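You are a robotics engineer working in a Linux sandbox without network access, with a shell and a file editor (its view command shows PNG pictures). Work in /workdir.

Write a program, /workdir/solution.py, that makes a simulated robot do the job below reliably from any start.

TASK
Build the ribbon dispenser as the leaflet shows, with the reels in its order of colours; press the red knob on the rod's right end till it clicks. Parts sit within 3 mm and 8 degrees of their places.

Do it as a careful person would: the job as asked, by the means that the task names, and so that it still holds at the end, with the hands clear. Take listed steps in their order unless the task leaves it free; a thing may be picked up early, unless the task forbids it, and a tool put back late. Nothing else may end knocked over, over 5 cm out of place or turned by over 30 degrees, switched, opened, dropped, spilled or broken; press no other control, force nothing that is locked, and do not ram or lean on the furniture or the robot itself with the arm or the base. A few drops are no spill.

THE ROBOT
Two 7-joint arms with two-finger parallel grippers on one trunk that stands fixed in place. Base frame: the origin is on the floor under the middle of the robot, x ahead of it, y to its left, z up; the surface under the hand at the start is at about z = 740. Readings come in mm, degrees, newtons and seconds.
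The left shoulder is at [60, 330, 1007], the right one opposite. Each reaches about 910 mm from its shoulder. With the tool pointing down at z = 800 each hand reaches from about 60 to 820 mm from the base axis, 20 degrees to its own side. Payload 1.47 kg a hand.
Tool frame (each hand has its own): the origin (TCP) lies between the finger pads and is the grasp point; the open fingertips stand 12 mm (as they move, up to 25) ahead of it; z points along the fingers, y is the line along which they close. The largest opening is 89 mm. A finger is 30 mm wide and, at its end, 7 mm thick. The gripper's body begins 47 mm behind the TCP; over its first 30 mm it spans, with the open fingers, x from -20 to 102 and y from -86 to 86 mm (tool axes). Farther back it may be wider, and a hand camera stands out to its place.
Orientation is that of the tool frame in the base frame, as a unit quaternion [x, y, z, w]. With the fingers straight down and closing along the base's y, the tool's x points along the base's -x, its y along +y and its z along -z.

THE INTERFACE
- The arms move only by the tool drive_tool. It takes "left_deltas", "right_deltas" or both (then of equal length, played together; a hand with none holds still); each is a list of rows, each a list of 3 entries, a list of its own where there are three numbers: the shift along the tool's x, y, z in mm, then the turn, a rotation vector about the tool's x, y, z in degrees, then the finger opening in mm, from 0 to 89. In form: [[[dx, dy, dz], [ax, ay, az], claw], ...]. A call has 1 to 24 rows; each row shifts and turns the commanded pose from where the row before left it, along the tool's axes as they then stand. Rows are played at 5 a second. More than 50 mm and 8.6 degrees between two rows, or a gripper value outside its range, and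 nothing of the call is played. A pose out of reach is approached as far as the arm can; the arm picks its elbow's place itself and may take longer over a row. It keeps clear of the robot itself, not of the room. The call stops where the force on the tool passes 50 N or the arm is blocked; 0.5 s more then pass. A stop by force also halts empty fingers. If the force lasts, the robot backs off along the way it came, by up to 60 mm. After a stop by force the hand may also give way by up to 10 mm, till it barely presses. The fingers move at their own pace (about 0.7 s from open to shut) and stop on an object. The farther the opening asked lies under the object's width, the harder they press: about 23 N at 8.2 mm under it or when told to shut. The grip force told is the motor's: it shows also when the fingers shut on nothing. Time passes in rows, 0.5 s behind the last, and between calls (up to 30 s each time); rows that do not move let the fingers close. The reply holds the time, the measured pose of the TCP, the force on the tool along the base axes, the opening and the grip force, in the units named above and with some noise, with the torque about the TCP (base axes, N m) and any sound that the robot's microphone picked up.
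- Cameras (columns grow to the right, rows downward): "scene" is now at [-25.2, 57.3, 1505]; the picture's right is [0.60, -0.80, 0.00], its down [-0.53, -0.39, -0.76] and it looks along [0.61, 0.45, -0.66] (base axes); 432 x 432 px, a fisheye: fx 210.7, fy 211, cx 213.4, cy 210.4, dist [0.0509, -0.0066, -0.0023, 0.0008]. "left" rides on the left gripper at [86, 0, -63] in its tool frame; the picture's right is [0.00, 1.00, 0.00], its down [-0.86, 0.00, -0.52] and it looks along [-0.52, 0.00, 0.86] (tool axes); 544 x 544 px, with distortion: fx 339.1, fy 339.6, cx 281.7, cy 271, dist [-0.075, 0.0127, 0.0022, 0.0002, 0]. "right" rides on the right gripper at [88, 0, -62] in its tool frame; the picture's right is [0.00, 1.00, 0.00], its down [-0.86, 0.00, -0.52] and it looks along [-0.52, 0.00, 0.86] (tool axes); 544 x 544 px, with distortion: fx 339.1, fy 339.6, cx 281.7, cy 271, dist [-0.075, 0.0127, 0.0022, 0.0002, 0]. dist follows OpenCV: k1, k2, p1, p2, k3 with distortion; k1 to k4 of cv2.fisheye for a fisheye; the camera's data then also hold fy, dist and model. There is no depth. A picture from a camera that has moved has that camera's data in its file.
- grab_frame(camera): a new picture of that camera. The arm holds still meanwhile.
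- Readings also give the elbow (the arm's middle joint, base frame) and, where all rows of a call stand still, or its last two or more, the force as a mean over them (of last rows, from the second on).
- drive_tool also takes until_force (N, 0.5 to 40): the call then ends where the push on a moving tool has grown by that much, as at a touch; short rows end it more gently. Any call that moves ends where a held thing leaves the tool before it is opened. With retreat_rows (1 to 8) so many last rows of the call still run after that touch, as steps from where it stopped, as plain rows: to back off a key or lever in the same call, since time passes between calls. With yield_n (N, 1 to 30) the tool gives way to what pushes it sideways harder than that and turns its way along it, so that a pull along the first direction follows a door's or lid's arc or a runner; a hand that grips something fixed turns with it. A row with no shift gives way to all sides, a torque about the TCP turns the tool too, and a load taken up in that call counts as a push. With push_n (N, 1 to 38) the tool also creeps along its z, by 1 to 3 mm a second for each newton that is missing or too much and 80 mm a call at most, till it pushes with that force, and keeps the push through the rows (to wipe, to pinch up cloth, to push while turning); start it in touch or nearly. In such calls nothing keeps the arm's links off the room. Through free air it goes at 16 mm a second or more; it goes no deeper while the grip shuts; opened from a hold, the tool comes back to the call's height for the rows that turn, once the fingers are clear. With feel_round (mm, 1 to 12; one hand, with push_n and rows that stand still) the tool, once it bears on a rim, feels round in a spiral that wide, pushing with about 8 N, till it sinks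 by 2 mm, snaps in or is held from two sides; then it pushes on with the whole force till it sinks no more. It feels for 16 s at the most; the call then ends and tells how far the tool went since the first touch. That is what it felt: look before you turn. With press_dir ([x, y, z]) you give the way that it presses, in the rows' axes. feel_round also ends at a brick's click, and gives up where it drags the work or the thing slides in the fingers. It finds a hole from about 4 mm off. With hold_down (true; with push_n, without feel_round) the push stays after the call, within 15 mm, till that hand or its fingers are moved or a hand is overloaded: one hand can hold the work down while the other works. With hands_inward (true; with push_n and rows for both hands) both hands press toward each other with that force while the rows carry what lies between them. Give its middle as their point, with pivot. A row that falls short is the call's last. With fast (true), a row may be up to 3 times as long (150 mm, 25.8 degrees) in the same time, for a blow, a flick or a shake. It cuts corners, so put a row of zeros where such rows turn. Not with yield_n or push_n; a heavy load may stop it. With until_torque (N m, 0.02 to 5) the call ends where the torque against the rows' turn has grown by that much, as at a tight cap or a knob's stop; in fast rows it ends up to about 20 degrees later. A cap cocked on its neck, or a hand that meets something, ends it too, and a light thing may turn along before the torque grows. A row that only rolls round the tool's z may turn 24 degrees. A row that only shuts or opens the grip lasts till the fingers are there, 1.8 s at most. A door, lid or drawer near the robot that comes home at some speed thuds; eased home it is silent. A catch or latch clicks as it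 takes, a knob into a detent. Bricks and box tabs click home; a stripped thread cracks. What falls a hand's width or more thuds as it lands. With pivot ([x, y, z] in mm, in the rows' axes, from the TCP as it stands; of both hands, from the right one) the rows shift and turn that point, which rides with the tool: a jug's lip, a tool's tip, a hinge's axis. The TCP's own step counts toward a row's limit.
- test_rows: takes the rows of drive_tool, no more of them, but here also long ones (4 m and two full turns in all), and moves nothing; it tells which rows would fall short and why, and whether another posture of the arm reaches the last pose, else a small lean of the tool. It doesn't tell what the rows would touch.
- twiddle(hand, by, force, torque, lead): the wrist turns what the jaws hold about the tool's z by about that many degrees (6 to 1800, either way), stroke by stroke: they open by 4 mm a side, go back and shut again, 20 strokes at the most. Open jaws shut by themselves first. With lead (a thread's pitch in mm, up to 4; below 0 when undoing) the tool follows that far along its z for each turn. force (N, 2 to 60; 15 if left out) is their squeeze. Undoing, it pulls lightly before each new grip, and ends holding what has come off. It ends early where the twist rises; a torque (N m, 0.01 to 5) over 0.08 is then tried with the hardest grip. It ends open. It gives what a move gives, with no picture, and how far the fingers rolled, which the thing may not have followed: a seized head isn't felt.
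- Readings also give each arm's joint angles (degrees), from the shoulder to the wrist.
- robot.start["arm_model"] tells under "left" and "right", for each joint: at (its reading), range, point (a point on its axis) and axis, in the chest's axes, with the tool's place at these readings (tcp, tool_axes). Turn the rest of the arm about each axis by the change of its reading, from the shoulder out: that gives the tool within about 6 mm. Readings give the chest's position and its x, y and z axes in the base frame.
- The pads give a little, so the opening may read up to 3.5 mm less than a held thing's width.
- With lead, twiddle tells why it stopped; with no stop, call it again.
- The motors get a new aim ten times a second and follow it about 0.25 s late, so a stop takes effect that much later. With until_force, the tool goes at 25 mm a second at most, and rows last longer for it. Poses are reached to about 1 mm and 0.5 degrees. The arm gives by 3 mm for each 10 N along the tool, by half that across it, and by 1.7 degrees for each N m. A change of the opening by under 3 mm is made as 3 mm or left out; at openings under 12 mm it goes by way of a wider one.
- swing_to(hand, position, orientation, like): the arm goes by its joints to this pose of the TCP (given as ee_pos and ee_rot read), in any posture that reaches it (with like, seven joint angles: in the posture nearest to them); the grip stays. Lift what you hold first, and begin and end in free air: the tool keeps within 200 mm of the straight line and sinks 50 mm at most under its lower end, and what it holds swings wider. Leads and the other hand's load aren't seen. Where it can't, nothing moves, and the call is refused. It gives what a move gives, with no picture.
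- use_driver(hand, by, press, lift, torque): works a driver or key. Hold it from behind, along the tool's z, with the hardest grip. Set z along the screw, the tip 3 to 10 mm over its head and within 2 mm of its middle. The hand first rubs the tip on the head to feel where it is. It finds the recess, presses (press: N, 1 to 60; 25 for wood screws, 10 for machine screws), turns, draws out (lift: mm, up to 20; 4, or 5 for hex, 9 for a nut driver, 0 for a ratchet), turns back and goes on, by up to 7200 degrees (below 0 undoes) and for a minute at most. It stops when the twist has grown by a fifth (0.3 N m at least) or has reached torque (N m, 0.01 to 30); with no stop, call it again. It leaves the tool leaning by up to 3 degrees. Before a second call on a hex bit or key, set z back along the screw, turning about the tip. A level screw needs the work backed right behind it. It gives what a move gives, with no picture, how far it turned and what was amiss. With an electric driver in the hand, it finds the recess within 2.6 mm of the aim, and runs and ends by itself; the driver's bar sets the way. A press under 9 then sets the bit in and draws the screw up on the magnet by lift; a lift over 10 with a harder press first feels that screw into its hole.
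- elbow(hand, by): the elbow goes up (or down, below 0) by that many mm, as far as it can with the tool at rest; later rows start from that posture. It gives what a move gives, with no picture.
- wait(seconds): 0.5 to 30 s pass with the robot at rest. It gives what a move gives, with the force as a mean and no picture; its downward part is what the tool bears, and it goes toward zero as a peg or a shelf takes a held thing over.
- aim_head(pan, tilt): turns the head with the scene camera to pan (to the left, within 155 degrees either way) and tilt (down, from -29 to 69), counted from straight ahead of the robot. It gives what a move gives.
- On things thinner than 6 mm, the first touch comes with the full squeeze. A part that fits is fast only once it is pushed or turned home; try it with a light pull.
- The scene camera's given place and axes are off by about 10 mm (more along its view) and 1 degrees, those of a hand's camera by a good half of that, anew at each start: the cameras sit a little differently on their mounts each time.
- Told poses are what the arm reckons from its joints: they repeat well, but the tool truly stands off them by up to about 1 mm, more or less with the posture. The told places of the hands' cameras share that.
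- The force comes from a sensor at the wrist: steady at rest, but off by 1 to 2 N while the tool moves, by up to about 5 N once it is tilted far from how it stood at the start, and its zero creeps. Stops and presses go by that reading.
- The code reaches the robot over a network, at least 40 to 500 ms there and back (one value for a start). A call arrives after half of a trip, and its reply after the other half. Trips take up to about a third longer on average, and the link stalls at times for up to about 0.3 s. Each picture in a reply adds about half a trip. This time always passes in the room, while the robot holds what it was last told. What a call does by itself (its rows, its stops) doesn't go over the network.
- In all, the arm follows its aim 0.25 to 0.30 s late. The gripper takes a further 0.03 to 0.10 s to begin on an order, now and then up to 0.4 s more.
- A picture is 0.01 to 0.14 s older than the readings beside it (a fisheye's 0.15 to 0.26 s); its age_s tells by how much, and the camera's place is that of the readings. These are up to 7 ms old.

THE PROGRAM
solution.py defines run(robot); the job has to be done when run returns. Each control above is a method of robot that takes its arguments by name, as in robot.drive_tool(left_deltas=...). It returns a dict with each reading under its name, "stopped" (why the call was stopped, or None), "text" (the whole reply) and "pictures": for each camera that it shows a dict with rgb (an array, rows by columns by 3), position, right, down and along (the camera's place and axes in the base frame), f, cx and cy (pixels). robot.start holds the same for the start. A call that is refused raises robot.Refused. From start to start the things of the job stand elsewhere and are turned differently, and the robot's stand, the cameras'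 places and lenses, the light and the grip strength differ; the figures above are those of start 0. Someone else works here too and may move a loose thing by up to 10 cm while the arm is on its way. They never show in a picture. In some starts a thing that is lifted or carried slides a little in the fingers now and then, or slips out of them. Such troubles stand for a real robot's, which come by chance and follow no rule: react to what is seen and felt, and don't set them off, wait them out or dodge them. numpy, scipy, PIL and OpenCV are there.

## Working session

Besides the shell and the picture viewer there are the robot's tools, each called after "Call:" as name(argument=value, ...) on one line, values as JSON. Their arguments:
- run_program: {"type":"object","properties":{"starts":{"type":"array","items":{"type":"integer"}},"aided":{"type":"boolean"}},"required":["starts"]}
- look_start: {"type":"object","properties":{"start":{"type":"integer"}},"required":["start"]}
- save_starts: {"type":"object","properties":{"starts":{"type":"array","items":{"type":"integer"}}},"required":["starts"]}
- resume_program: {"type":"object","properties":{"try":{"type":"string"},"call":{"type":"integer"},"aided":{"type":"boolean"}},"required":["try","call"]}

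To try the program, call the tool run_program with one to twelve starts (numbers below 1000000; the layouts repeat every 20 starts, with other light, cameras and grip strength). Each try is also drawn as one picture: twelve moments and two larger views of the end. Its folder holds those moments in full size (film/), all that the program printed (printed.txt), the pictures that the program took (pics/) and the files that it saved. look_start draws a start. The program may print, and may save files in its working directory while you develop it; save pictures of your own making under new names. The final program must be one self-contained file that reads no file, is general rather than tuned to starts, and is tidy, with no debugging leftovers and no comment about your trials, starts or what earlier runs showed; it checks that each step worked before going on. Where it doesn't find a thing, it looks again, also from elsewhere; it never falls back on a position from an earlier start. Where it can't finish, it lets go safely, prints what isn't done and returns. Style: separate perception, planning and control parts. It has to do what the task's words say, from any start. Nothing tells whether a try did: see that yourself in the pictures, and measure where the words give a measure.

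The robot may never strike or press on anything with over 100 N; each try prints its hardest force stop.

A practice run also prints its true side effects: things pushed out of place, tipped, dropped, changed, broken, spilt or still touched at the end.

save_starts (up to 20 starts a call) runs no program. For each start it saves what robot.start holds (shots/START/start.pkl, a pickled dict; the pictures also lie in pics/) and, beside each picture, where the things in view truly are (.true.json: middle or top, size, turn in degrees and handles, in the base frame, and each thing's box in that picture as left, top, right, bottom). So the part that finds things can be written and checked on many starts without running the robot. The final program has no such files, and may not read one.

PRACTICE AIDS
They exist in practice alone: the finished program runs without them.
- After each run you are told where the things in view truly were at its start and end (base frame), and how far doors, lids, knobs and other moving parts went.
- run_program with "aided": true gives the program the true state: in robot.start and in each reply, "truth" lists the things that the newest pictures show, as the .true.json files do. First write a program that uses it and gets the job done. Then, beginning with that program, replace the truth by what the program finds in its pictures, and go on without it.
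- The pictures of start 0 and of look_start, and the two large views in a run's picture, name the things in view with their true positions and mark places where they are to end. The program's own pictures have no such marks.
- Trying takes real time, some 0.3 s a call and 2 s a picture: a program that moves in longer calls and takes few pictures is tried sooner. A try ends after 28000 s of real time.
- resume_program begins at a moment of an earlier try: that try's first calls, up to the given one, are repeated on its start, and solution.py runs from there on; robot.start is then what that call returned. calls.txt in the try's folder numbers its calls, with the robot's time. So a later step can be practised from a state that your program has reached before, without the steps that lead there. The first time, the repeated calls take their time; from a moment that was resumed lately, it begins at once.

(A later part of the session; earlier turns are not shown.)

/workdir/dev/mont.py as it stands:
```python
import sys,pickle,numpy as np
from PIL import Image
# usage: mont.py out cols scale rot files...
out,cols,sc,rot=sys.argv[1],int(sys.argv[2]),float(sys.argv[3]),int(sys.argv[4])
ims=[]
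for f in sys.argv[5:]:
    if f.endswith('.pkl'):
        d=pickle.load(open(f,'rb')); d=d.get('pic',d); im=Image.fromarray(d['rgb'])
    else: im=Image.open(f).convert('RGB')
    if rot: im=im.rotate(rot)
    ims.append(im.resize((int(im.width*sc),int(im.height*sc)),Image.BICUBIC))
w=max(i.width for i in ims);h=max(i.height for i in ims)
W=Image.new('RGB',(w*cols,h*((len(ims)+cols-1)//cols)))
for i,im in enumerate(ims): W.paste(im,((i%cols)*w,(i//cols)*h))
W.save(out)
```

View /workdir/pics/a.png

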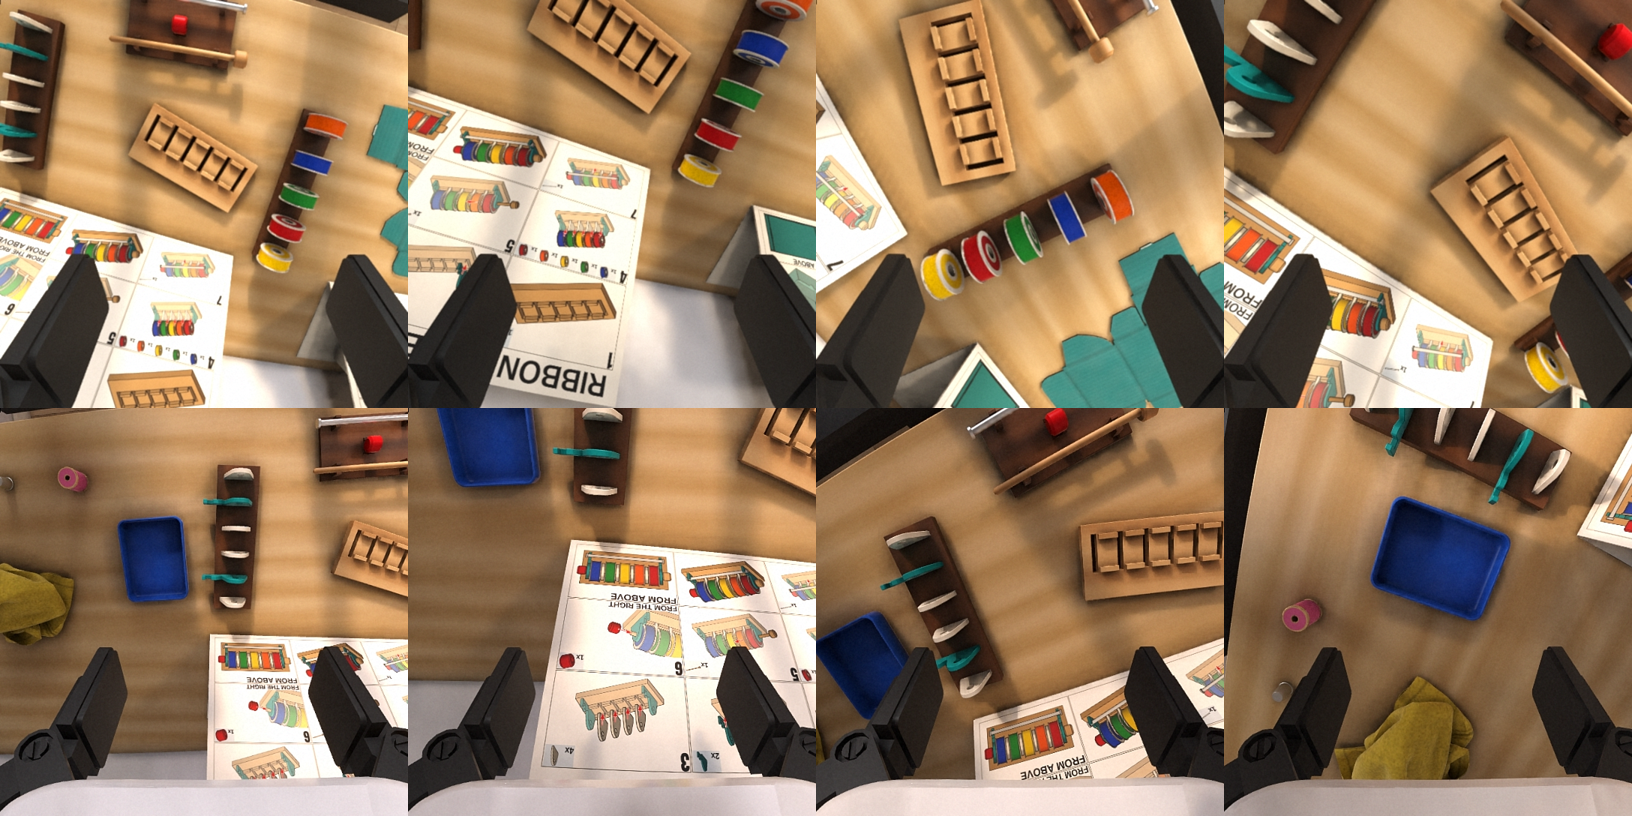

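View /workdir/pics/b.png

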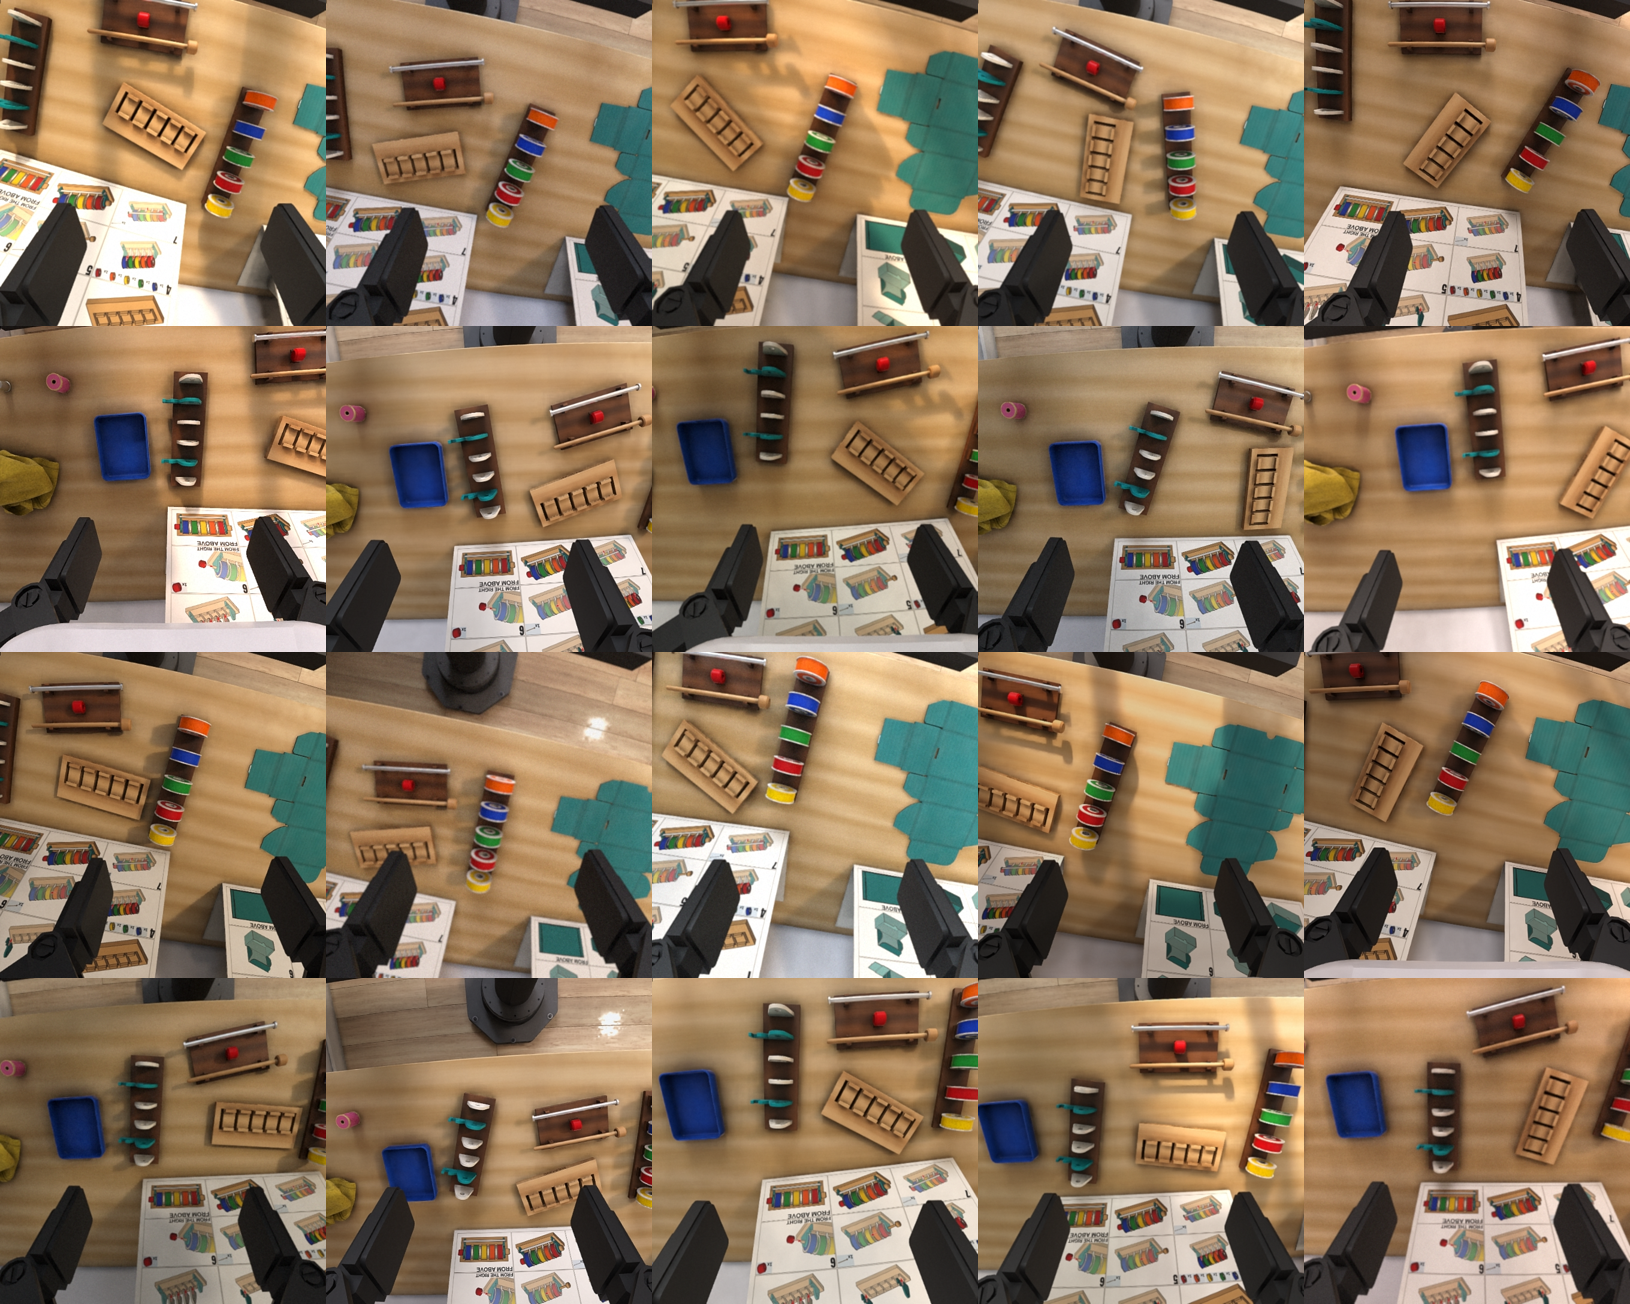

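Call:
run_program(starts=[10,11,12,13,14,15,16,17,18,19], aided=true)

```text
start 10: the program ran to its end; ended at 14 s after 12 calls; force stops 0; side effects: none; picture: runs/008_start10/film.png
truly, at the start (base frame, mm): dispenser board middle [652.0, 121.0, 750.0], turned -95.0 degrees; end cheek middle [577.0, -79.0, 771.0], turned -14.0 degrees; reel divider middle [544.0, -55.0, 771.0], turned -14.0 degrees; reel divider middle [618.0, -74.0, 771.0], turned -14.0 degrees; reel divider middle [655.0, -83.0, 771.0], turned -14.0 degrees; reel divider middle [728.0, -101.0, 771.0], turned -14.0 degrees; end cheek middle [688.0, -107.0, 771.0], turned -14.0 degrees; ribbon reel middle [607.0, 354.0, 778.0], turned 3.0 degrees; ribbon reel middle [445.0, 345.0, 778.0], turned -177.0 degrees; ribbon reel middle [661.0, 357.0, 778.0], turned -177.0 degrees; ribbon reel middle [553.0, 351.0, 778.0], turned -177.0 degrees; ribbon reel middle [499.0, 348.0, 778.0], turned -177.0 degrees; reel rod middle [481.0, 157.0, 764.0], turned -180.0 degrees; guide bar middle [417.0, 154.0, 764.0], turned -180.0 degrees; rod knob middle [449.0, 154.0, 759.0], turned -180.0 degrees; reel holder middle [553.0, 351.0, 747.0], turned 3.0 degrees
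truly, at the end (base frame, mm): dispenser board middle [652.0, 121.0, 750.0], turned -95.0 degrees; end cheek middle [577.0, -79.0, 771.0], turned -14.0 degrees; reel divider middle [544.0, -55.0, 771.0], turned -14.0 degrees; reel divider middle [618.0, -74.0, 771.0], turned -14.0 degrees; reel divider middle [655.0, -83.0, 771.0], turned -14.0 degrees; reel divider middle [728.0, -101.0, 771.0], turned -14.0 degrees; end cheek middle [688.0, -107.0, 771.0], turned -14.0 degrees; ribbon reel middle [607.0, 354.0, 778.0], turned 3.0 degrees; ribbon reel middle [445.0, 345.0, 778.0], turned -177.0 degrees; ribbon reel middle [661.0, 357.0, 778.0], turned -177.0 degrees; ribbon reel middle [553.0, 351.0, 778.0], turned -177.0 degrees; ribbon reel middle [499.0, 348.0, 778.0], turned -177.0 degrees; reel rod middle [481.0, 157.0, 764.0], turned -180.0 degrees; guide bar middle [417.0, 154.0, 764.0], turned -180.0 degrees; rod knob middle [449.0, 154.0, 759.0], turned -180.0 degrees; rod holder middle [449.0, 154.0, 752.0], turned -90.0 degrees
0 2.0 [90.5, -5.5, -74.8, 98.5, 1.3, 95.2, -151.8] [83.9, 13.9, -68.5, 89.3, 17.3, 99.0, -161.8] -152 -149
1 5.2 [77.2, 15.2, -74.3, 95.3, 15.1, 82.0, -164.1] [70.6, 31.8, -60.1, 80.5, 27.8, 84.4, -168.9] -153 -152
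2 9.2 [65.9, -25.8, -62.8, 126.2, -8.2, 73.0, -110.4] [88.4, 27.3, -63.0, 96.6, 37.0, 83.7, -137.6] -117 -111
3 13.1 [86.9, 6.2, -57.7, 120.2, 12.5, 59.8, -122.3] [116.7, 21.0, -118.9, 129.6, 34.7, 72.3, -129.1] -112 -98

start 11: the program ran to its end; ended at 16 s after 12 calls; force stops 0; side effects: none; picture: runs/008_start11/film.png
truly, at the start (base frame, mm): dispenser board middle [588.0, -108.0, 750.0], turned 28.0 degrees; end cheek middle [482.0, -301.0, 771.0], turned 7.0 degrees; reel divider middle [442.0, -291.0, 771.0], turned 7.0 degrees; reel divider middle [518.0, -282.0, 771.0], turned 7.0 degrees; reel divider middle [555.0, -277.0, 771.0], turned 7.0 degrees; reel divider middle [631.0, -267.0, 771.0], turned 7.0 degrees; end cheek middle [595.0, -287.0, 771.0], turned 7.0 degrees; ribbon reel middle [595.0, 146.0, 778.0], turned -7.0 degrees; ribbon reel middle [435.0, 166.0, 778.0], turned 173.0 degrees; ribbon reel middle [649.0, 139.0, 778.0], turned 173.0 degrees; ribbon reel middle [542.0, 152.0, 778.0], turned 173.0 degrees; ribbon reel middle [488.0, 159.0, 778.0], turned 173.0 degrees; reel rod middle [443.0, -49.0, 764.0], turned -175.0 degrees; guide bar middle [380.0, -57.0, 764.0], turned -175.0 degrees; rod knob middle [411.0, -54.0, 759.0], turned -175.0 degrees; rod holder middle [411.0, -54.0, 752.0], turned -85.0 degrees
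truly, at the end (base frame, mm): dispenser board middle [588.0, -108.0, 750.0], turned 28.0 degrees; end cheek middle [482.0, -301.0, 771.0], turned 7.0 degrees; reel divider middle [442.0, -291.0, 771.0], turned 7.0 degrees; reel divider middle [518.0, -282.0, 771.0], turned 7.0 degrees; reel divider middle [555.0, -277.0, 771.0], turned 7.0 degrees; reel divider middle [631.0, -267.0, 771.0], turned 7.0 degrees; end cheek middle [595.0, -287.0, 771.0], turned 7.0 degrees; ribbon reel middle [595.0, 146.0, 778.0], turned -7.0 degrees; ribbon reel middle [435.0, 166.0, 778.0], turned 173.0 degrees; ribbon reel middle [649.0, 139.0, 778.0], turned 173.0 degrees; ribbon reel middle [542.0, 152.0, 778.0], turned 173.0 degrees; ribbon reel middle [488.0, 159.0, 778.0], turned 173.0 degrees; reel rod middle [443.0, -49.0, 764.0], turned -175.0 degrees; guide bar middle [380.0, -57.0, 764.0], turned -175.0 degrees; rod knob middle [411.0, -54.0, 759.0], turned -175.0 degrees; reel holder middle [542.0, 152.0, 747.0], turned -7.0 degrees
truly, parts that move: teal mailer right wall top turns from 90 (shut) to 0 (open) degrees: -0 at the start, -0 to -0 on the way, -0 at the end
0 2.2 [20.5, -1.0, -8.2, 98.1, 5.7, 95.8, -156.1] [84.9, 14.4, -69.9, 89.3, 17.7, 99.1, -162.1] -152 -149
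1 5.7 [20.0, 5.1, -8.6, 96.0, 1.2, 79.9, -154.0] [72.0, 32.8, -62.3, 80.7, 29.0, 84.6, -169.4] -153 -152
2 10.1 [11.9, -10.5, -15.8, 126.1, 10.8, 73.5, -127.4] [88.8, 27.6, -63.6, 96.7, 37.3, 83.8, -137.6] -117 -111
3 14.2 [27.9, 3.3, 2.8, 120.4, 6.3, 59.0, -117.6] [116.0, 22.0, -118.5, 129.9, 35.7, 72.4, -130.1] -112 -98

start 12: the program ran to its end; ended at 9 s after 12 calls; force stops 0; side effects: none; picture: runs/008_start12/film.png
truly, at the start (base frame, mm): dispenser board middle [543.0, 75.0, 750.0], turned -79.0 degrees; end cheek middle [452.0, -154.0, 771.0], turned 22.0 degrees; reel divider middle [411.0, -155.0, 771.0], turned 22.0 degrees; reel divider middle [482.0, -126.0, 771.0], turned 22.0 degrees; reel divider middle [517.0, -112.0, 771.0], turned 22.0 degrees; reel divider middle [588.0, -84.0, 771.0], turned 22.0 degrees; end cheek middle [558.0, -112.0, 771.0], turned 22.0 degrees; ribbon reel middle [529.0, 277.0, 778.0], turned -5.0 degrees; ribbon reel middle [368.0, 291.0, 778.0], turned 175.0 degrees; ribbon reel middle [583.0, 272.0, 778.0], turned 175.0 degrees; ribbon reel middle [475.0, 282.0, 778.0], turned 175.0 degrees; ribbon reel middle [422.0, 286.0, 778.0], turned 175.0 degrees; reel rod middle [420.0, 105.0, 764.0], turned 175.0 degrees; guide bar middle [356.0, 108.0, 764.0], turned 175.0 degrees; rod knob middle [388.0, 105.0, 759.0], turned 175.0 degrees; upright holder middle [499.0, -119.0, 747.0], turned 22.0 degrees
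truly, at the end (base frame, mm): dispenser board middle [543.0, 75.0, 750.0], turned -79.0 degrees; end cheek middle [452.0, -154.0, 771.0], turned 22.0 degrees; reel divider middle [411.0, -155.0, 771.0], turned 22.0 degrees; reel divider middle [482.0, -126.0, 771.0], turned 22.0 degrees; reel divider middle [517.0, -112.0, 771.0], turned 22.0 degrees; reel divider middle [588.0, -84.0, 771.0], turned 22.0 degrees; end cheek middle [558.0, -112.0, 771.0], turned 22.0 degrees; ribbon reel middle [529.0, 277.0, 778.0], turned -5.0 degrees; ribbon reel middle [368.0, 291.0, 778.0], turned 175.0 degrees; ribbon reel middle [583.0, 272.0, 778.0], turned 175.0 degrees; ribbon reel middle [475.0, 282.0, 778.0], turned 175.0 degrees; ribbon reel middle [422.0, 286.0, 778.0], turned 175.0 degrees; reel rod middle [420.0, 105.0, 764.0], turned 175.0 degrees; guide bar middle [356.0, 108.0, 764.0], turned 175.0 degrees; rod knob middle [388.0, 105.0, 759.0], turned 175.0 degrees; rod holder middle [387.0, 105.0, 752.0], turned -95.0 degrees
0 1.8 [34.3, -1.2, -21.8, 98.3, 5.3, 95.4, -155.6] [80.0, 11.6, -62.6, 89.6, 14.9, 98.2, -159.9] -152 -149
1 3.8 [32.9, 5.6, -22.4, 95.8, 2.7, 80.1, -155.1] [69.3, 30.7, -57.7, 80.6, 26.1, 83.9, -167.8] -153 -152
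2 6.6 [25.0, -11.8, -28.0, 126.4, 8.3, 72.9, -125.3] [85.5, 24.6, -58.0, 97.0, 33.6, 81.9, -135.1] -117 -111
3 9.2 [40.1, 3.2, -9.6, 120.5, 7.1, 58.9, -118.5] [72.8, -24.2, -63.6, 131.8, -6.2, 62.1, -95.2] -112 -98

start 13: the program ran to its end; ended at 11 s after 12 calls; force stops 0; side effects: none; picture: runs/008_start13/film.png
truly, at the start (base frame, mm): dispenser board middle [503.0, 47.0, 750.0], turned -88.0 degrees; end cheek middle [380.0, -161.0, 771.0], turned -7.0 degrees; reel divider middle [344.0, -141.0, 771.0], turned -7.0 degrees; reel divider middle [420.0, -150.0, 771.0], turned -7.0 degrees; reel divider middle [457.0, -155.0, 771.0], turned -7.0 degrees; reel divider middle [533.0, -164.0, 771.0], turned -7.0 degrees; end cheek middle [493.0, -175.0, 771.0], turned -7.0 degrees; ribbon reel middle [448.0, 234.0, 778.0], turned 7.0 degrees; ribbon reel middle [287.0, 215.0, 778.0], turned -173.0 degrees; ribbon reel middle [502.0, 240.0, 778.0], turned -173.0 degrees; ribbon reel middle [395.0, 228.0, 778.0], turned -173.0 degrees; ribbon reel middle [341.0, 221.0, 778.0], turned -173.0 degrees; reel rod middle [325.0, 13.0, 764.0], turned -165.0 degrees; guide bar middle [264.0, -7.0, 764.0], turned -165.0 degrees; rod knob middle [295.0, 2.0, 759.0], turned -165.0 degrees; reel holder middle [395.0, 228.0, 747.0], turned 7.0 degrees
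truly, at the end (base frame, mm): dispenser board middle [503.0, 47.0, 750.0], turned -88.0 degrees; end cheek middle [380.0, -161.0, 771.0], turned -7.0 degrees; reel divider middle [344.0, -141.0, 771.0], turned -7.0 degrees; reel divider middle [420.0, -150.0, 771.0], turned -7.0 degrees; reel divider middle [457.0, -155.0, 771.0], turned -7.0 degrees; reel divider middle [533.0, -164.0, 771.0], turned -7.0 degrees; end cheek middle [493.0, -175.0, 771.0], turned -7.0 degrees; ribbon reel middle [448.0, 234.0, 778.0], turned 7.0 degrees; ribbon reel middle [287.0, 215.0, 778.0], turned -173.0 degrees; ribbon reel middle [502.0, 240.0, 778.0], turned -173.0 degrees; ribbon reel middle [395.0, 228.0, 778.0], turned -173.0 degrees; ribbon reel middle [341.0, 221.0, 778.0], turned -173.0 degrees; reel rod middle [325.0, 13.0, 764.0], turned -165.0 degrees; guide bar middle [264.0, -7.0, 764.0], turned -165.0 degrees; sewing tray middle [432.0, -310.0, 754.0], turned 0.0 degrees; upright holder middle [438.0, -153.0, 747.0], turned -7.0 degrees
truly, parts that move: teal mailer right inner wall turns from 90 (shut) to 0 (open) degrees: -0 at the start, -0 to -0 on the way, -0 at the end
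0 1.8 [34.0, -1.2, -21.5, 98.3, 5.3, 95.6, -155.5] [55.4, 7.0, -33.5, 90.0, 9.7, 96.8, -155.6] -152 -149
1 4.2 [32.3, 5.7, -21.7, 95.6, 2.5, 80.3, -154.9] [51.5, 22.6, -30.5, 81.3, 12.0, 80.3, -159.6] -153 -152
2 7.3 [24.3, -11.5, -27.5, 126.2, 8.7, 73.1, -125.6] [62.3, 16.8, -28.5, 97.8, 22.2, 77.0, -127.6] -117 -111
3 10.2 [39.4, 3.4, -8.8, 120.3, 7.1, 59.2, -118.4] [50.5, -14.2, -44.3, 131.9, 6.8, 62.0, -106.0] -112 -98

start 14: the program ran to its end; ended at 14 s after 12 calls; force stops 0; side effects: none; picture: runs/008_start14/film.png
truly, at the start (base frame, mm): dispenser board middle [496.0, -43.0, 750.0], turned 178.0 degrees; end cheek middle [313.0, -229.0, 771.0], turned -2.0 degrees; reel divider middle [275.0, -213.0, 771.0], turned -2.0 degrees; reel divider middle [351.0, -215.0, 771.0], turned -2.0 degrees; reel divider middle [389.0, -216.0, 771.0], turned -2.0 degrees; reel divider middle [465.0, -219.0, 771.0], turned -2.0 degrees; end cheek middle [427.0, -233.0, 771.0], turned -2.0 degrees; ribbon reel middle [465.0, 170.0, 778.0], turned 2.0 degrees; ribbon reel middle [303.0, 163.0, 778.0], turned -178.0 degrees; ribbon reel middle [519.0, 172.0, 778.0], turned -178.0 degrees; ribbon reel middle [411.0, 168.0, 778.0], turned -178.0 degrees; ribbon reel middle [357.0, 165.0, 778.0], turned -178.0 degrees; reel rod middle [333.0, -4.0, 764.0], turned -159.0 degrees; guide bar middle [274.0, -30.0, 764.0], turned -159.0 degrees; rod knob middle [304.0, -19.0, 759.0], turned -159.0 degrees; sewing tray middle [432.0, -360.0, 754.0], turned 0.0 degrees
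truly, at the end (base frame, mm): dispenser board middle [496.0, -43.0, 750.0], turned 178.0 degrees; end cheek middle [313.0, -229.0, 771.0], turned -2.0 degrees; reel divider middle [275.0, -213.0, 771.0], turned -2.0 degrees; reel divider middle [351.0, -215.0, 771.0], turned -2.0 degrees; reel divider middle [389.0, -216.0, 771.0], turned -2.0 degrees; reel divider middle [465.0, -219.0, 771.0], turned -2.0 degrees; end cheek middle [427.0, -233.0, 771.0], turned -2.0 degrees; ribbon reel middle [465.0, 170.0, 778.0], turned 2.0 degrees; ribbon reel middle [303.0, 163.0, 778.0], turned -178.0 degrees; ribbon reel middle [519.0, 172.0, 778.0], turned -178.0 degrees; ribbon reel middle [411.0, 168.0, 778.0], turned -178.0 degrees; ribbon reel middle [357.0, 165.0, 778.0], turned -178.0 degrees; reel rod middle [333.0, -4.0, 764.0], turned -159.0 degrees; guide bar middle [274.0, -30.0, 764.0], turned -159.0 degrees; reel holder middle [411.0, 168.0, 747.0], turned 2.0 degrees; upright holder middle [370.0, -216.0, 747.0], turned -2.0 degrees
truly, parts that move: teal mailer right inner wall turns from 90 (shut) to 0 (open) degrees: -0 at the start, -0 to -0 on the way, -0 at the end; teal mailer right back ear turns from 90 (shut) to 0 (open) degrees: 0 at the start, 0 to 0 on the way, 0 at the end
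0 2.2 [18.2, -1.2, -5.7, 98.2, 5.5, 95.7, -155.7] [82.2, 12.8, -65.9, 89.4, 16.2, 98.6, -160.9] -152 -149
1 5.3 [17.8, 5.0, -6.2, 96.1, 1.1, 79.8, -153.6] [70.8, 31.9, -60.3, 80.3, 27.8, 84.4, -168.6] -153 -152
2 9.4 [9.6, -10.7, -13.6, 126.3, 11.1, 73.5, -127.7] [87.3, 26.2, -61.0, 96.6, 35.4, 83.0, -136.5] -117 -111
3 13.2 [25.8, 3.3, 5.1, 120.4, 5.9, 58.9, -117.2] [118.5, 20.5, -120.3, 129.9, 34.1, 71.6, -128.5] -112 -98

start 15: the program ran to its end; ended at 11 s after 12 calls; force stops 0; side effects: none; picture: runs/008_start15/film.png
truly, at the start (base frame, mm): dispenser board middle [623.0, 115.0, 750.0], turned -79.0 degrees; end cheek middle [523.0, -106.0, 771.0], turned 8.0 degrees; reel divider middle [484.0, -96.0, 771.0], turned 8.0 degrees; reel divider middle [559.0, -86.0, 771.0], turned 8.0 degrees; reel divider middle [597.0, -80.0, 771.0], turned 8.0 degrees; reel divider middle [672.0, -70.0, 771.0], turned 8.0 degrees; end cheek middle [636.0, -90.0, 771.0], turned 8.0 degrees; ribbon reel middle [639.0, 296.0, 778.0], turned 3.0 degrees; ribbon reel middle [478.0, 286.0, 778.0], turned -177.0 degrees; ribbon reel middle [693.0, 299.0, 778.0], turned -177.0 degrees; ribbon reel middle [585.0, 292.0, 778.0], turned -177.0 degrees; ribbon reel middle [531.0, 289.0, 778.0], turned -177.0 degrees; reel rod middle [515.0, 94.0, 764.0], turned 170.0 degrees; guide bar middle [452.0, 102.0, 764.0], turned 170.0 degrees; rod knob middle [483.0, 96.0, 759.0], turned 171.0 degrees; upright holder middle [578.0, -83.0, 747.0], turned 8.0 degrees
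truly, at the end (base frame, mm): dispenser board middle [623.0, 115.0, 750.0], turned -79.0 degrees; end cheek middle [523.0, -106.0, 771.0], turned 8.0 degrees; reel divider middle [484.0, -96.0, 771.0], turned 8.0 degrees; reel divider middle [559.0, -86.0, 771.0], turned 8.0 degrees; reel divider middle [597.0, -80.0, 771.0], turned 8.0 degrees; reel divider middle [672.0, -70.0, 771.0], turned 8.0 degrees; end cheek middle [636.0, -90.0, 771.0], turned 8.0 degrees; ribbon reel middle [639.0, 296.0, 778.0], turned 3.0 degrees; ribbon reel middle [478.0, 286.0, 778.0], turned -177.0 degrees; ribbon reel middle [693.0, 299.0, 778.0], turned -177.0 degrees; ribbon reel middle [585.0, 292.0, 778.0], turned -177.0 degrees; ribbon reel middle [531.0, 289.0, 778.0], turned -177.0 degrees; reel rod middle [515.0, 94.0, 764.0], turned 170.0 degrees; guide bar middle [452.0, 102.0, 764.0], turned 170.0 degrees; rod knob middle [483.0, 96.0, 759.0], turned 171.0 degrees; rod holder middle [482.0, 97.0, 752.0], turned -100.0 degrees
0 1.9 [34.3, -1.1, -21.8, 98.2, 5.4, 95.7, -155.8] [38.4, 6.0, -15.0, 90.1, 7.9, 96.6, -154.0] -152 -149
1 4.3 [32.7, 5.5, -21.9, 95.9, 2.4, 80.1, -154.9] [38.1, 20.5, -12.9, 81.7, 5.2, 79.3, -155.0] -153 -152
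2 7.6 [24.4, -11.5, -27.7, 126.1, 8.7, 73.2, -125.7] [44.7, 14.9, -8.1, 98.3, 16.6, 75.4, -123.8] -117 -111
3 10.6 [39.3, 3.6, -8.8, 120.1, 7.2, 59.4, -118.3] [31.8, -10.7, -26.8, 131.4, 12.1, 63.1, -110.4] -112 -98

start 16: the program ran to its end; ended at 20 s after 13 calls; force stops 0; side effects: none; picture: runs/008_start16/film.png
truly, at the start (base frame, mm): dispenser board middle [473.0, 139.0, 750.0], turned -76.0 degrees; end cheek middle [362.0, -103.0, 771.0], turned -2.0 degrees; reel divider middle [324.0, -86.0, 771.0], turned -2.0 degrees; reel divider middle [400.0, -89.0, 771.0], turned -2.0 degrees; reel divider middle [438.0, -91.0, 771.0], turned -2.0 degrees; reel divider middle [514.0, -94.0, 771.0], turned -2.0 degrees; end cheek middle [476.0, -107.0, 771.0], turned -2.0 degrees; ribbon reel middle [495.0, 296.0, 778.0], turned -1.0 degrees; ribbon reel middle [333.0, 300.0, 778.0], turned 179.0 degrees; ribbon reel middle [549.0, 294.0, 778.0], turned 179.0 degrees; ribbon reel middle [441.0, 297.0, 778.0], turned 179.0 degrees; ribbon reel middle [387.0, 298.0, 778.0], turned 179.0 degrees; reel rod middle [343.0, 112.0, 764.0], turned 171.0 degrees; guide bar middle [279.0, 119.0, 764.0], turned 171.0 degrees; rod knob middle [311.0, 114.0, 759.0], turned 171.0 degrees; upright holder middle [419.0, -90.0, 747.0], turned -2.0 degrees
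truly, at the end (base frame, mm): dispenser board middle [473.0, 139.0, 750.0], turned -76.0 degrees; end cheek middle [362.0, -103.0, 771.0], turned -2.0 degrees; reel divider middle [324.0, -86.0, 771.0], turned -2.0 degrees; reel divider middle [400.0, -89.0, 771.0], turned -2.0 degrees; reel divider middle [438.0, -91.0, 771.0], turned -2.0 degrees; reel divider middle [514.0, -94.0, 771.0], turned -2.0 degrees; end cheek middle [476.0, -107.0, 771.0], turned -2.0 degrees; ribbon reel middle [495.0, 296.0, 778.0], turned -1.0 degrees; ribbon reel middle [333.0, 300.0, 778.0], turned 179.0 degrees; ribbon reel middle [549.0, 294.0, 778.0], turned 179.0 degrees; ribbon reel middle [441.0, 297.0, 778.0], turned 179.0 degrees; ribbon reel middle [387.0, 298.0, 778.0], turned 179.0 degrees; reel rod middle [343.0, 112.0, 764.0], turned 171.0 degrees; guide bar middle [279.0, 119.0, 764.0], turned 171.0 degrees; rod knob middle [311.0, 114.0, 759.0], turned 171.0 degrees; sewing tray middle [432.0, -260.0, 754.0], turned 0.0 degrees
0 10.9 [-9.2, -1.3, 21.1, 98.3, 6.1, 95.6, -156.1] [30.8, 5.9, -6.9, 90.2, 7.0, 96.5, -153.0] -152 -149
1 13.3 [-8.1, 5.4, 21.0, 96.0, -1.4, 80.0, -151.7] [31.8, 20.3, -5.0, 81.5, 2.4, 79.4, -153.2] -153 -152
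2 16.5 [-21.0, -10.9, 15.1, 126.1, 16.1, 74.5, -132.1] [37.8, 14.7, -0.5, 98.6, 14.9, 74.8, -122.6] -117 -111
3 19.5 [-2.4, 3.9, 33.9, 120.5, 3.8, 58.6, -115.6] [19.8, -10.4, -15.2, 131.7, 14.3, 63.2, -112.2] -112 -98

start 17: the program ran to its end; ended at 12 s after 12 calls; force stops 0; side effects: none; picture: runs/008_start17/film.png
truly, at the start (base frame, mm): dispenser board middle [639.0, 86.0, 750.0], turned -80.0 degrees; end cheek middle [465.0, -148.0, 771.0], turned -21.0 degrees; reel divider middle [435.0, -120.0, 771.0], turned -21.0 degrees; reel divider middle [506.0, -148.0, 771.0], turned -21.0 degrees; reel divider middle [541.0, -162.0, 771.0], turned -21.0 degrees; reel divider middle [612.0, -190.0, 771.0], turned -21.0 degrees; end cheek middle [571.0, -190.0, 771.0], turned -21.0 degrees; ribbon reel middle [636.0, 259.0, 778.0], turned 5.0 degrees; ribbon reel middle [474.0, 246.0, 778.0], turned -175.0 degrees; ribbon reel middle [690.0, 263.0, 778.0], turned -175.0 degrees; ribbon reel middle [582.0, 255.0, 778.0], turned -175.0 degrees; ribbon reel middle [528.0, 250.0, 778.0], turned -175.0 degrees; reel rod middle [478.0, 79.0, 764.0], turned 151.0 degrees; guide bar middle [421.0, 107.0, 764.0], turned 151.0 degrees; rod knob middle [449.0, 92.0, 759.0], turned 151.0 degrees; upright holder middle [524.0, -155.0, 747.0], turned -21.0 degrees
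truly, at the end (base frame, mm): dispenser board middle [639.0, 86.0, 750.0], turned -80.0 degrees; end cheek middle [465.0, -148.0, 771.0], turned -21.0 degrees; reel divider middle [435.0, -120.0, 771.0], turned -21.0 degrees; reel divider middle [506.0, -148.0, 771.0], turned -21.0 degrees; reel divider middle [541.0, -162.0, 771.0], turned -21.0 degrees; reel divider middle [612.0, -190.0, 771.0], turned -21.0 degrees; end cheek middle [571.0, -190.0, 771.0], turned -21.0 degrees; ribbon reel middle [636.0, 259.0, 778.0], turned 5.0 degrees; ribbon reel middle [474.0, 246.0, 778.0], turned -175.0 degrees; ribbon reel middle [690.0, 263.0, 778.0], turned -175.0 degrees; ribbon reel middle [582.0, 255.0, 778.0], turned -175.0 degrees; ribbon reel middle [528.0, 250.0, 778.0], turned -175.0 degrees; reel rod middle [478.0, 79.0, 764.0], turned 151.0 degrees; guide bar middle [421.0, 107.0, 764.0], turned 151.0 degrees; rod knob middle [449.0, 92.0, 759.0], turned 151.0 degrees; rod holder middle [448.0, 92.0, 752.0], turned -119.0 degrees
0 1.9 [34.8, -1.3, -22.2, 98.4, 5.2, 95.4, -155.6] [83.5, 13.2, -67.5, 89.5, 16.7, 98.7, -161.3] -152 -149
1 4.6 [33.1, 5.6, -22.6, 95.8, 2.6, 80.2, -154.9] [71.1, 31.8, -60.5, 80.7, 27.8, 84.2, -168.7] -153 -152
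2 8.1 [25.1, -11.7, -28.4, 126.3, 8.5, 72.9, -125.4] [88.4, 26.7, -62.5, 97.0, 36.4, 83.1, -137.2] -117 -111
3 11.4 [40.5, 3.6, -10.0, 120.1, 7.0, 59.2, -118.2] [118.6, 20.5, -120.5, 130.1, 34.3, 71.4, -128.8] -112 -98

start 18: the program ran to its end; ended at 12 s after 12 calls; force stops 0; side effects: none; picture: runs/008_start18/film.png
truly, at the start (base frame, mm): dispenser board middle [528.0, 0.0, 750.0], turned -88.0 degrees; end cheek middle [427.0, -196.0, 771.0], turned 9.0 degrees; reel divider middle [388.0, -186.0, 771.0], turned 9.0 degrees; reel divider middle [463.0, -175.0, 771.0], turned 9.0 degrees; reel divider middle [500.0, -169.0, 771.0], turned 9.0 degrees; reel divider middle [575.0, -158.0, 771.0], turned 9.0 degrees; end cheek middle [540.0, -178.0, 771.0], turned 9.0 degrees; ribbon reel middle [612.0, 232.0, 778.0], turned 3.0 degrees; ribbon reel middle [450.0, 223.0, 778.0], turned -177.0 degrees; ribbon reel middle [666.0, 235.0, 778.0], turned -177.0 degrees; ribbon reel middle [558.0, 229.0, 778.0], turned -177.0 degrees; ribbon reel middle [504.0, 226.0, 778.0], turned -177.0 degrees; reel rod middle [442.0, 39.0, 764.0], turned -174.0 degrees; guide bar middle [378.0, 30.0, 764.0], turned -174.0 degrees; rod knob middle [410.0, 33.0, 759.0], turned -174.0 degrees; upright holder middle [481.0, -172.0, 747.0], turned 9.0 degrees
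truly, at the end (base frame, mm): dispenser board middle [528.0, 0.0, 750.0], turned -88.0 degrees; end cheek middle [427.0, -196.0, 771.0], turned 9.0 degrees; reel divider middle [388.0, -186.0, 771.0], turned 9.0 degrees; reel divider middle [463.0, -175.0, 771.0], turned 9.0 degrees; reel divider middle [500.0, -169.0, 771.0], turned 9.0 degrees; reel divider middle [575.0, -158.0, 771.0], turned 9.0 degrees; end cheek middle [540.0, -178.0, 771.0], turned 9.0 degrees; ribbon reel middle [612.0, 232.0, 778.0], turned 3.0 degrees; ribbon reel middle [450.0, 223.0, 778.0], turned -177.0 degrees; ribbon reel middle [666.0, 235.0, 778.0], turned -177.0 degrees; ribbon reel middle [558.0, 229.0, 778.0], turned -177.0 degrees; ribbon reel middle [504.0, 226.0, 778.0], turned -177.0 degrees; reel rod middle [442.0, 39.0, 764.0], turned -174.0 degrees; guide bar middle [378.0, 30.0, 764.0], turned -174.0 degrees; rod knob middle [410.0, 33.0, 759.0], turned -174.0 degrees; rod holder middle [410.0, 33.0, 752.0], turned -84.0 degrees
0 1.9 [34.9, -1.2, -22.3, 98.2, 5.4, 95.6, -155.7] [136.8, -28.6, -91.9, 89.1, -18.1, 99.5, -131.5] -152 -149
1 4.5 [33.1, 5.7, -22.5, 95.7, 2.5, 80.3, -154.7] [160.1, -38.5, -108.5, 79.8, -35.3, 87.6, -130.6] -153 -152
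2 7.9 [25.2, -11.7, -28.2, 126.3, 8.3, 73.0, -125.3] [158.8, -36.2, -105.0, 98.2, -19.8, 76.2, -97.9] -117 -111
3 11.1 [40.4, 3.4, -9.9, 120.3, 7.2, 59.2, -118.2] [81.6, -33.4, -69.6, 131.2, -16.6, 64.1, -86.5] -112 -98

start 19: the program ran to its end; ended at 11 s after 12 calls; force stops 0; side effects: none; picture: runs/008_start19/film.png
truly, at the start (base frame, mm): dispenser board middle [581.0, 134.0, 750.0], turned -179.0 degrees; end cheek middle [441.0, -108.0, 771.0], turned 14.0 degrees; reel divider middle [400.0, -102.0, 771.0], turned 14.0 degrees; reel divider middle [474.0, -84.0, 771.0], turned 14.0 degrees; reel divider middle [511.0, -75.0, 771.0], turned 14.0 degrees; reel divider middle [585.0, -57.0, 771.0], turned 14.0 degrees; end cheek middle [551.0, -81.0, 771.0], turned 14.0 degrees; ribbon reel middle [538.0, 367.0, 778.0], turned 29.0 degrees; ribbon reel middle [397.0, 289.0, 778.0], turned -151.0 degrees; ribbon reel middle [586.0, 394.0, 778.0], turned -151.0 degrees; ribbon reel middle [491.0, 341.0, 778.0], turned -151.0 degrees; ribbon reel middle [444.0, 315.0, 778.0], turned -151.0 degrees; reel rod middle [432.0, 116.0, 764.0], turned -168.0 degrees; guide bar middle [370.0, 100.0, 764.0], turned -168.0 degrees; rod knob middle [401.0, 106.0, 759.0], turned -168.0 degrees; upright holder middle [492.0, -80.0, 747.0], turned 14.0 degrees
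truly, at the end (base frame, mm): dispenser board middle [581.0, 134.0, 750.0], turned -179.0 degrees; end cheek middle [441.0, -108.0, 771.0], turned 14.0 degrees; reel divider middle [400.0, -102.0, 771.0], turned 14.0 degrees; reel divider middle [474.0, -84.0, 771.0], turned 14.0 degrees; reel divider middle [511.0, -75.0, 771.0], turned 14.0 degrees; reel divider middle [585.0, -57.0, 771.0], turned 14.0 degrees; end cheek middle [551.0, -81.0, 771.0], turned 14.0 degrees; ribbon reel middle [538.0, 367.0, 778.0], turned 29.0 degrees; ribbon reel middle [397.0, 289.0, 778.0], turned -151.0 degrees; ribbon reel middle [586.0, 394.0, 778.0], turned -151.0 degrees; ribbon reel middle [491.0, 341.0, 778.0], turned -151.0 degrees; ribbon reel middle [444.0, 315.0, 778.0], turned -151.0 degrees; reel rod middle [432.0, 116.0, 764.0], turned -168.0 degrees; guide bar middle [370.0, 100.0, 764.0], turned -168.0 degrees; rod knob middle [401.0, 106.0, 759.0], turned -168.0 degrees; rod holder middle [400.0, 106.0, 752.0], turned -78.0 degrees
0 1.8 [58.8, -1.4, -45.8, 98.1, 4.9, 95.6, -155.0] [5.7, 6.2, 20.2, 90.2, 4.7, 96.3, -151.4] -152 -149
1 4.2 [54.8, 7.4, -46.2, 95.6, 6.1, 80.5, -157.5] [11.4, 21.4, 21.1, 81.3, -7.0, 79.8, -147.4] -153 -152
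2 7.4 [49.8, -16.7, -50.3, 126.3, 1.4, 72.4, -119.1] [16.0, 16.0, 24.5, 98.6, 8.4, 73.8, -118.0] -117 -111
3 10.6 [63.5, 4.2, -33.3, 120.0, 9.0, 59.5, -119.4] [-3.4, -10.0, 6.8, 131.5, 18.4, 64.3, -115.4] -112 -98
```

```bash
cd /workdir; mkdir -p data; for i in $(seq 0 9); do ln -sfn ../runs/007_start$i data/s$i; done; for i in $(seq 10 19); do ln -sfn ../runs/008_start$i data/s$i; done
python3 dev/mont.py pics/b.png 5 0.55 0 data/s{10,11,12,13,14}/l0.pkl data/s{10,11,12,13,14}/r0.pkl data/s{15,16,17,18,19}/l0.pkl data/s{15,16,17,18,19}/r0.pkl
python3 - <<'E'
import pickle,glob,json
for s in range(20):
    T={}
    for f in sorted(glob.glob(f'data/s{s}/[lr]?.pkl')):
        d=pickle.load(open(f,'rb'))
        for t in d['truth']: T[t['name']]=t
    d=pickle.load(open(f'data/s{s}/l0.pkl','rb'))
    print(s,[(k[:14],v['centre'][:2],v['yaw']) for k,v in T.items() if 'leaf' in k or 'guide' in k and 'bar' not in k or 'sheet' in k or 'instr' in k],T['dispenser board']['foot_top_z'][0], d['reply']['left_elbow'][2],d['reply']['right_elbow'][2])
    if s==0: print([(k,v['size']) for k,v in T.items()])
E
```

```text
0 [('dispenser leaf', [686.0, 71.0], -95.0)] 740.0 1301.0 1292.8
[('dispenser board', [184.0, 90.0, 21.0]), ('end cheek', [6.0, 74.0, 54.0]), ('reel divider', [6.0, 44.0, 54.0]), ('ribbon reel', [56.0, 56.0, 22.0]), ('reel rod', [22.0, 21.0, 193.0]), ('guide bar', [13.0, 13.0, 173.0]), ('rod knob', [22.0, 22.0, 19.0]), ('upright holder', [224.0, 64.0, 14.0]), ('dispenser leaflet', [420.0, 193.0, 265.0]), ('reel holder', [256.0, 56.0, 15.0]), ('sewing tray', [130.0, 100.0, 28.0])]
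1 [('dispenser leaf', [753.0, -2.0], -90.0)] 740.0 1300.0 1293.1
2 [('dispenser leaf', [717.0, -41.0], -88.0)] 740.0 1301.0 1287.0
3 [('dispenser leaf', [743.0, 7.0], -91.0)] 740.0 1301.1 1293.0
4 [('dispenser leaf', [724.0, 145.0], -88.0)] 740.0 1301.1 1293.2
5 [('dispenser leaf', [710.0, 27.0], -90.0)] 740.0 1301.2 1289.0
6 [] 740.0 1301.0 1277.9
7 [('dispenser leaf', [684.0, -32.0], -86.0)] 740.0 1301.2 1260.0
8 [('dispenser leaf', [749.0, -140.0], -90.0)] 740.0 1301.0 1286.1
9 [('dispenser leaf', [723.0, -46.0], -93.0)] 740.0 1264.9 1280.1
10 [] 740.0 1300.1 1287.0
11 [] 740.0 1301.0 1286.0
12 [('dispenser leaf', [785.0, 64.0], -96.0)] 740.0 1301.0 1288.9
13 [('dispenser leaf', [703.0, -73.0], -81.0)] 740.0 1300.9 1292.1
14 [('dispenser leaf', [725.0, -35.0], -90.0)] 740.0 1301.1 1287.9
15 [] 740.0 1301.2 1293.1
16 [('dispenser leaf', [721.0, 160.0], -93.0)] 740.0 1301.1 1293.0
17 [] 740.0 1301.0 1288.2
18 [('dispenser leaf', [725.0, -66.0], -89.0)] 740.0 1301.1 1263.0
19 [] 740.0 1300.8 1293.0
```

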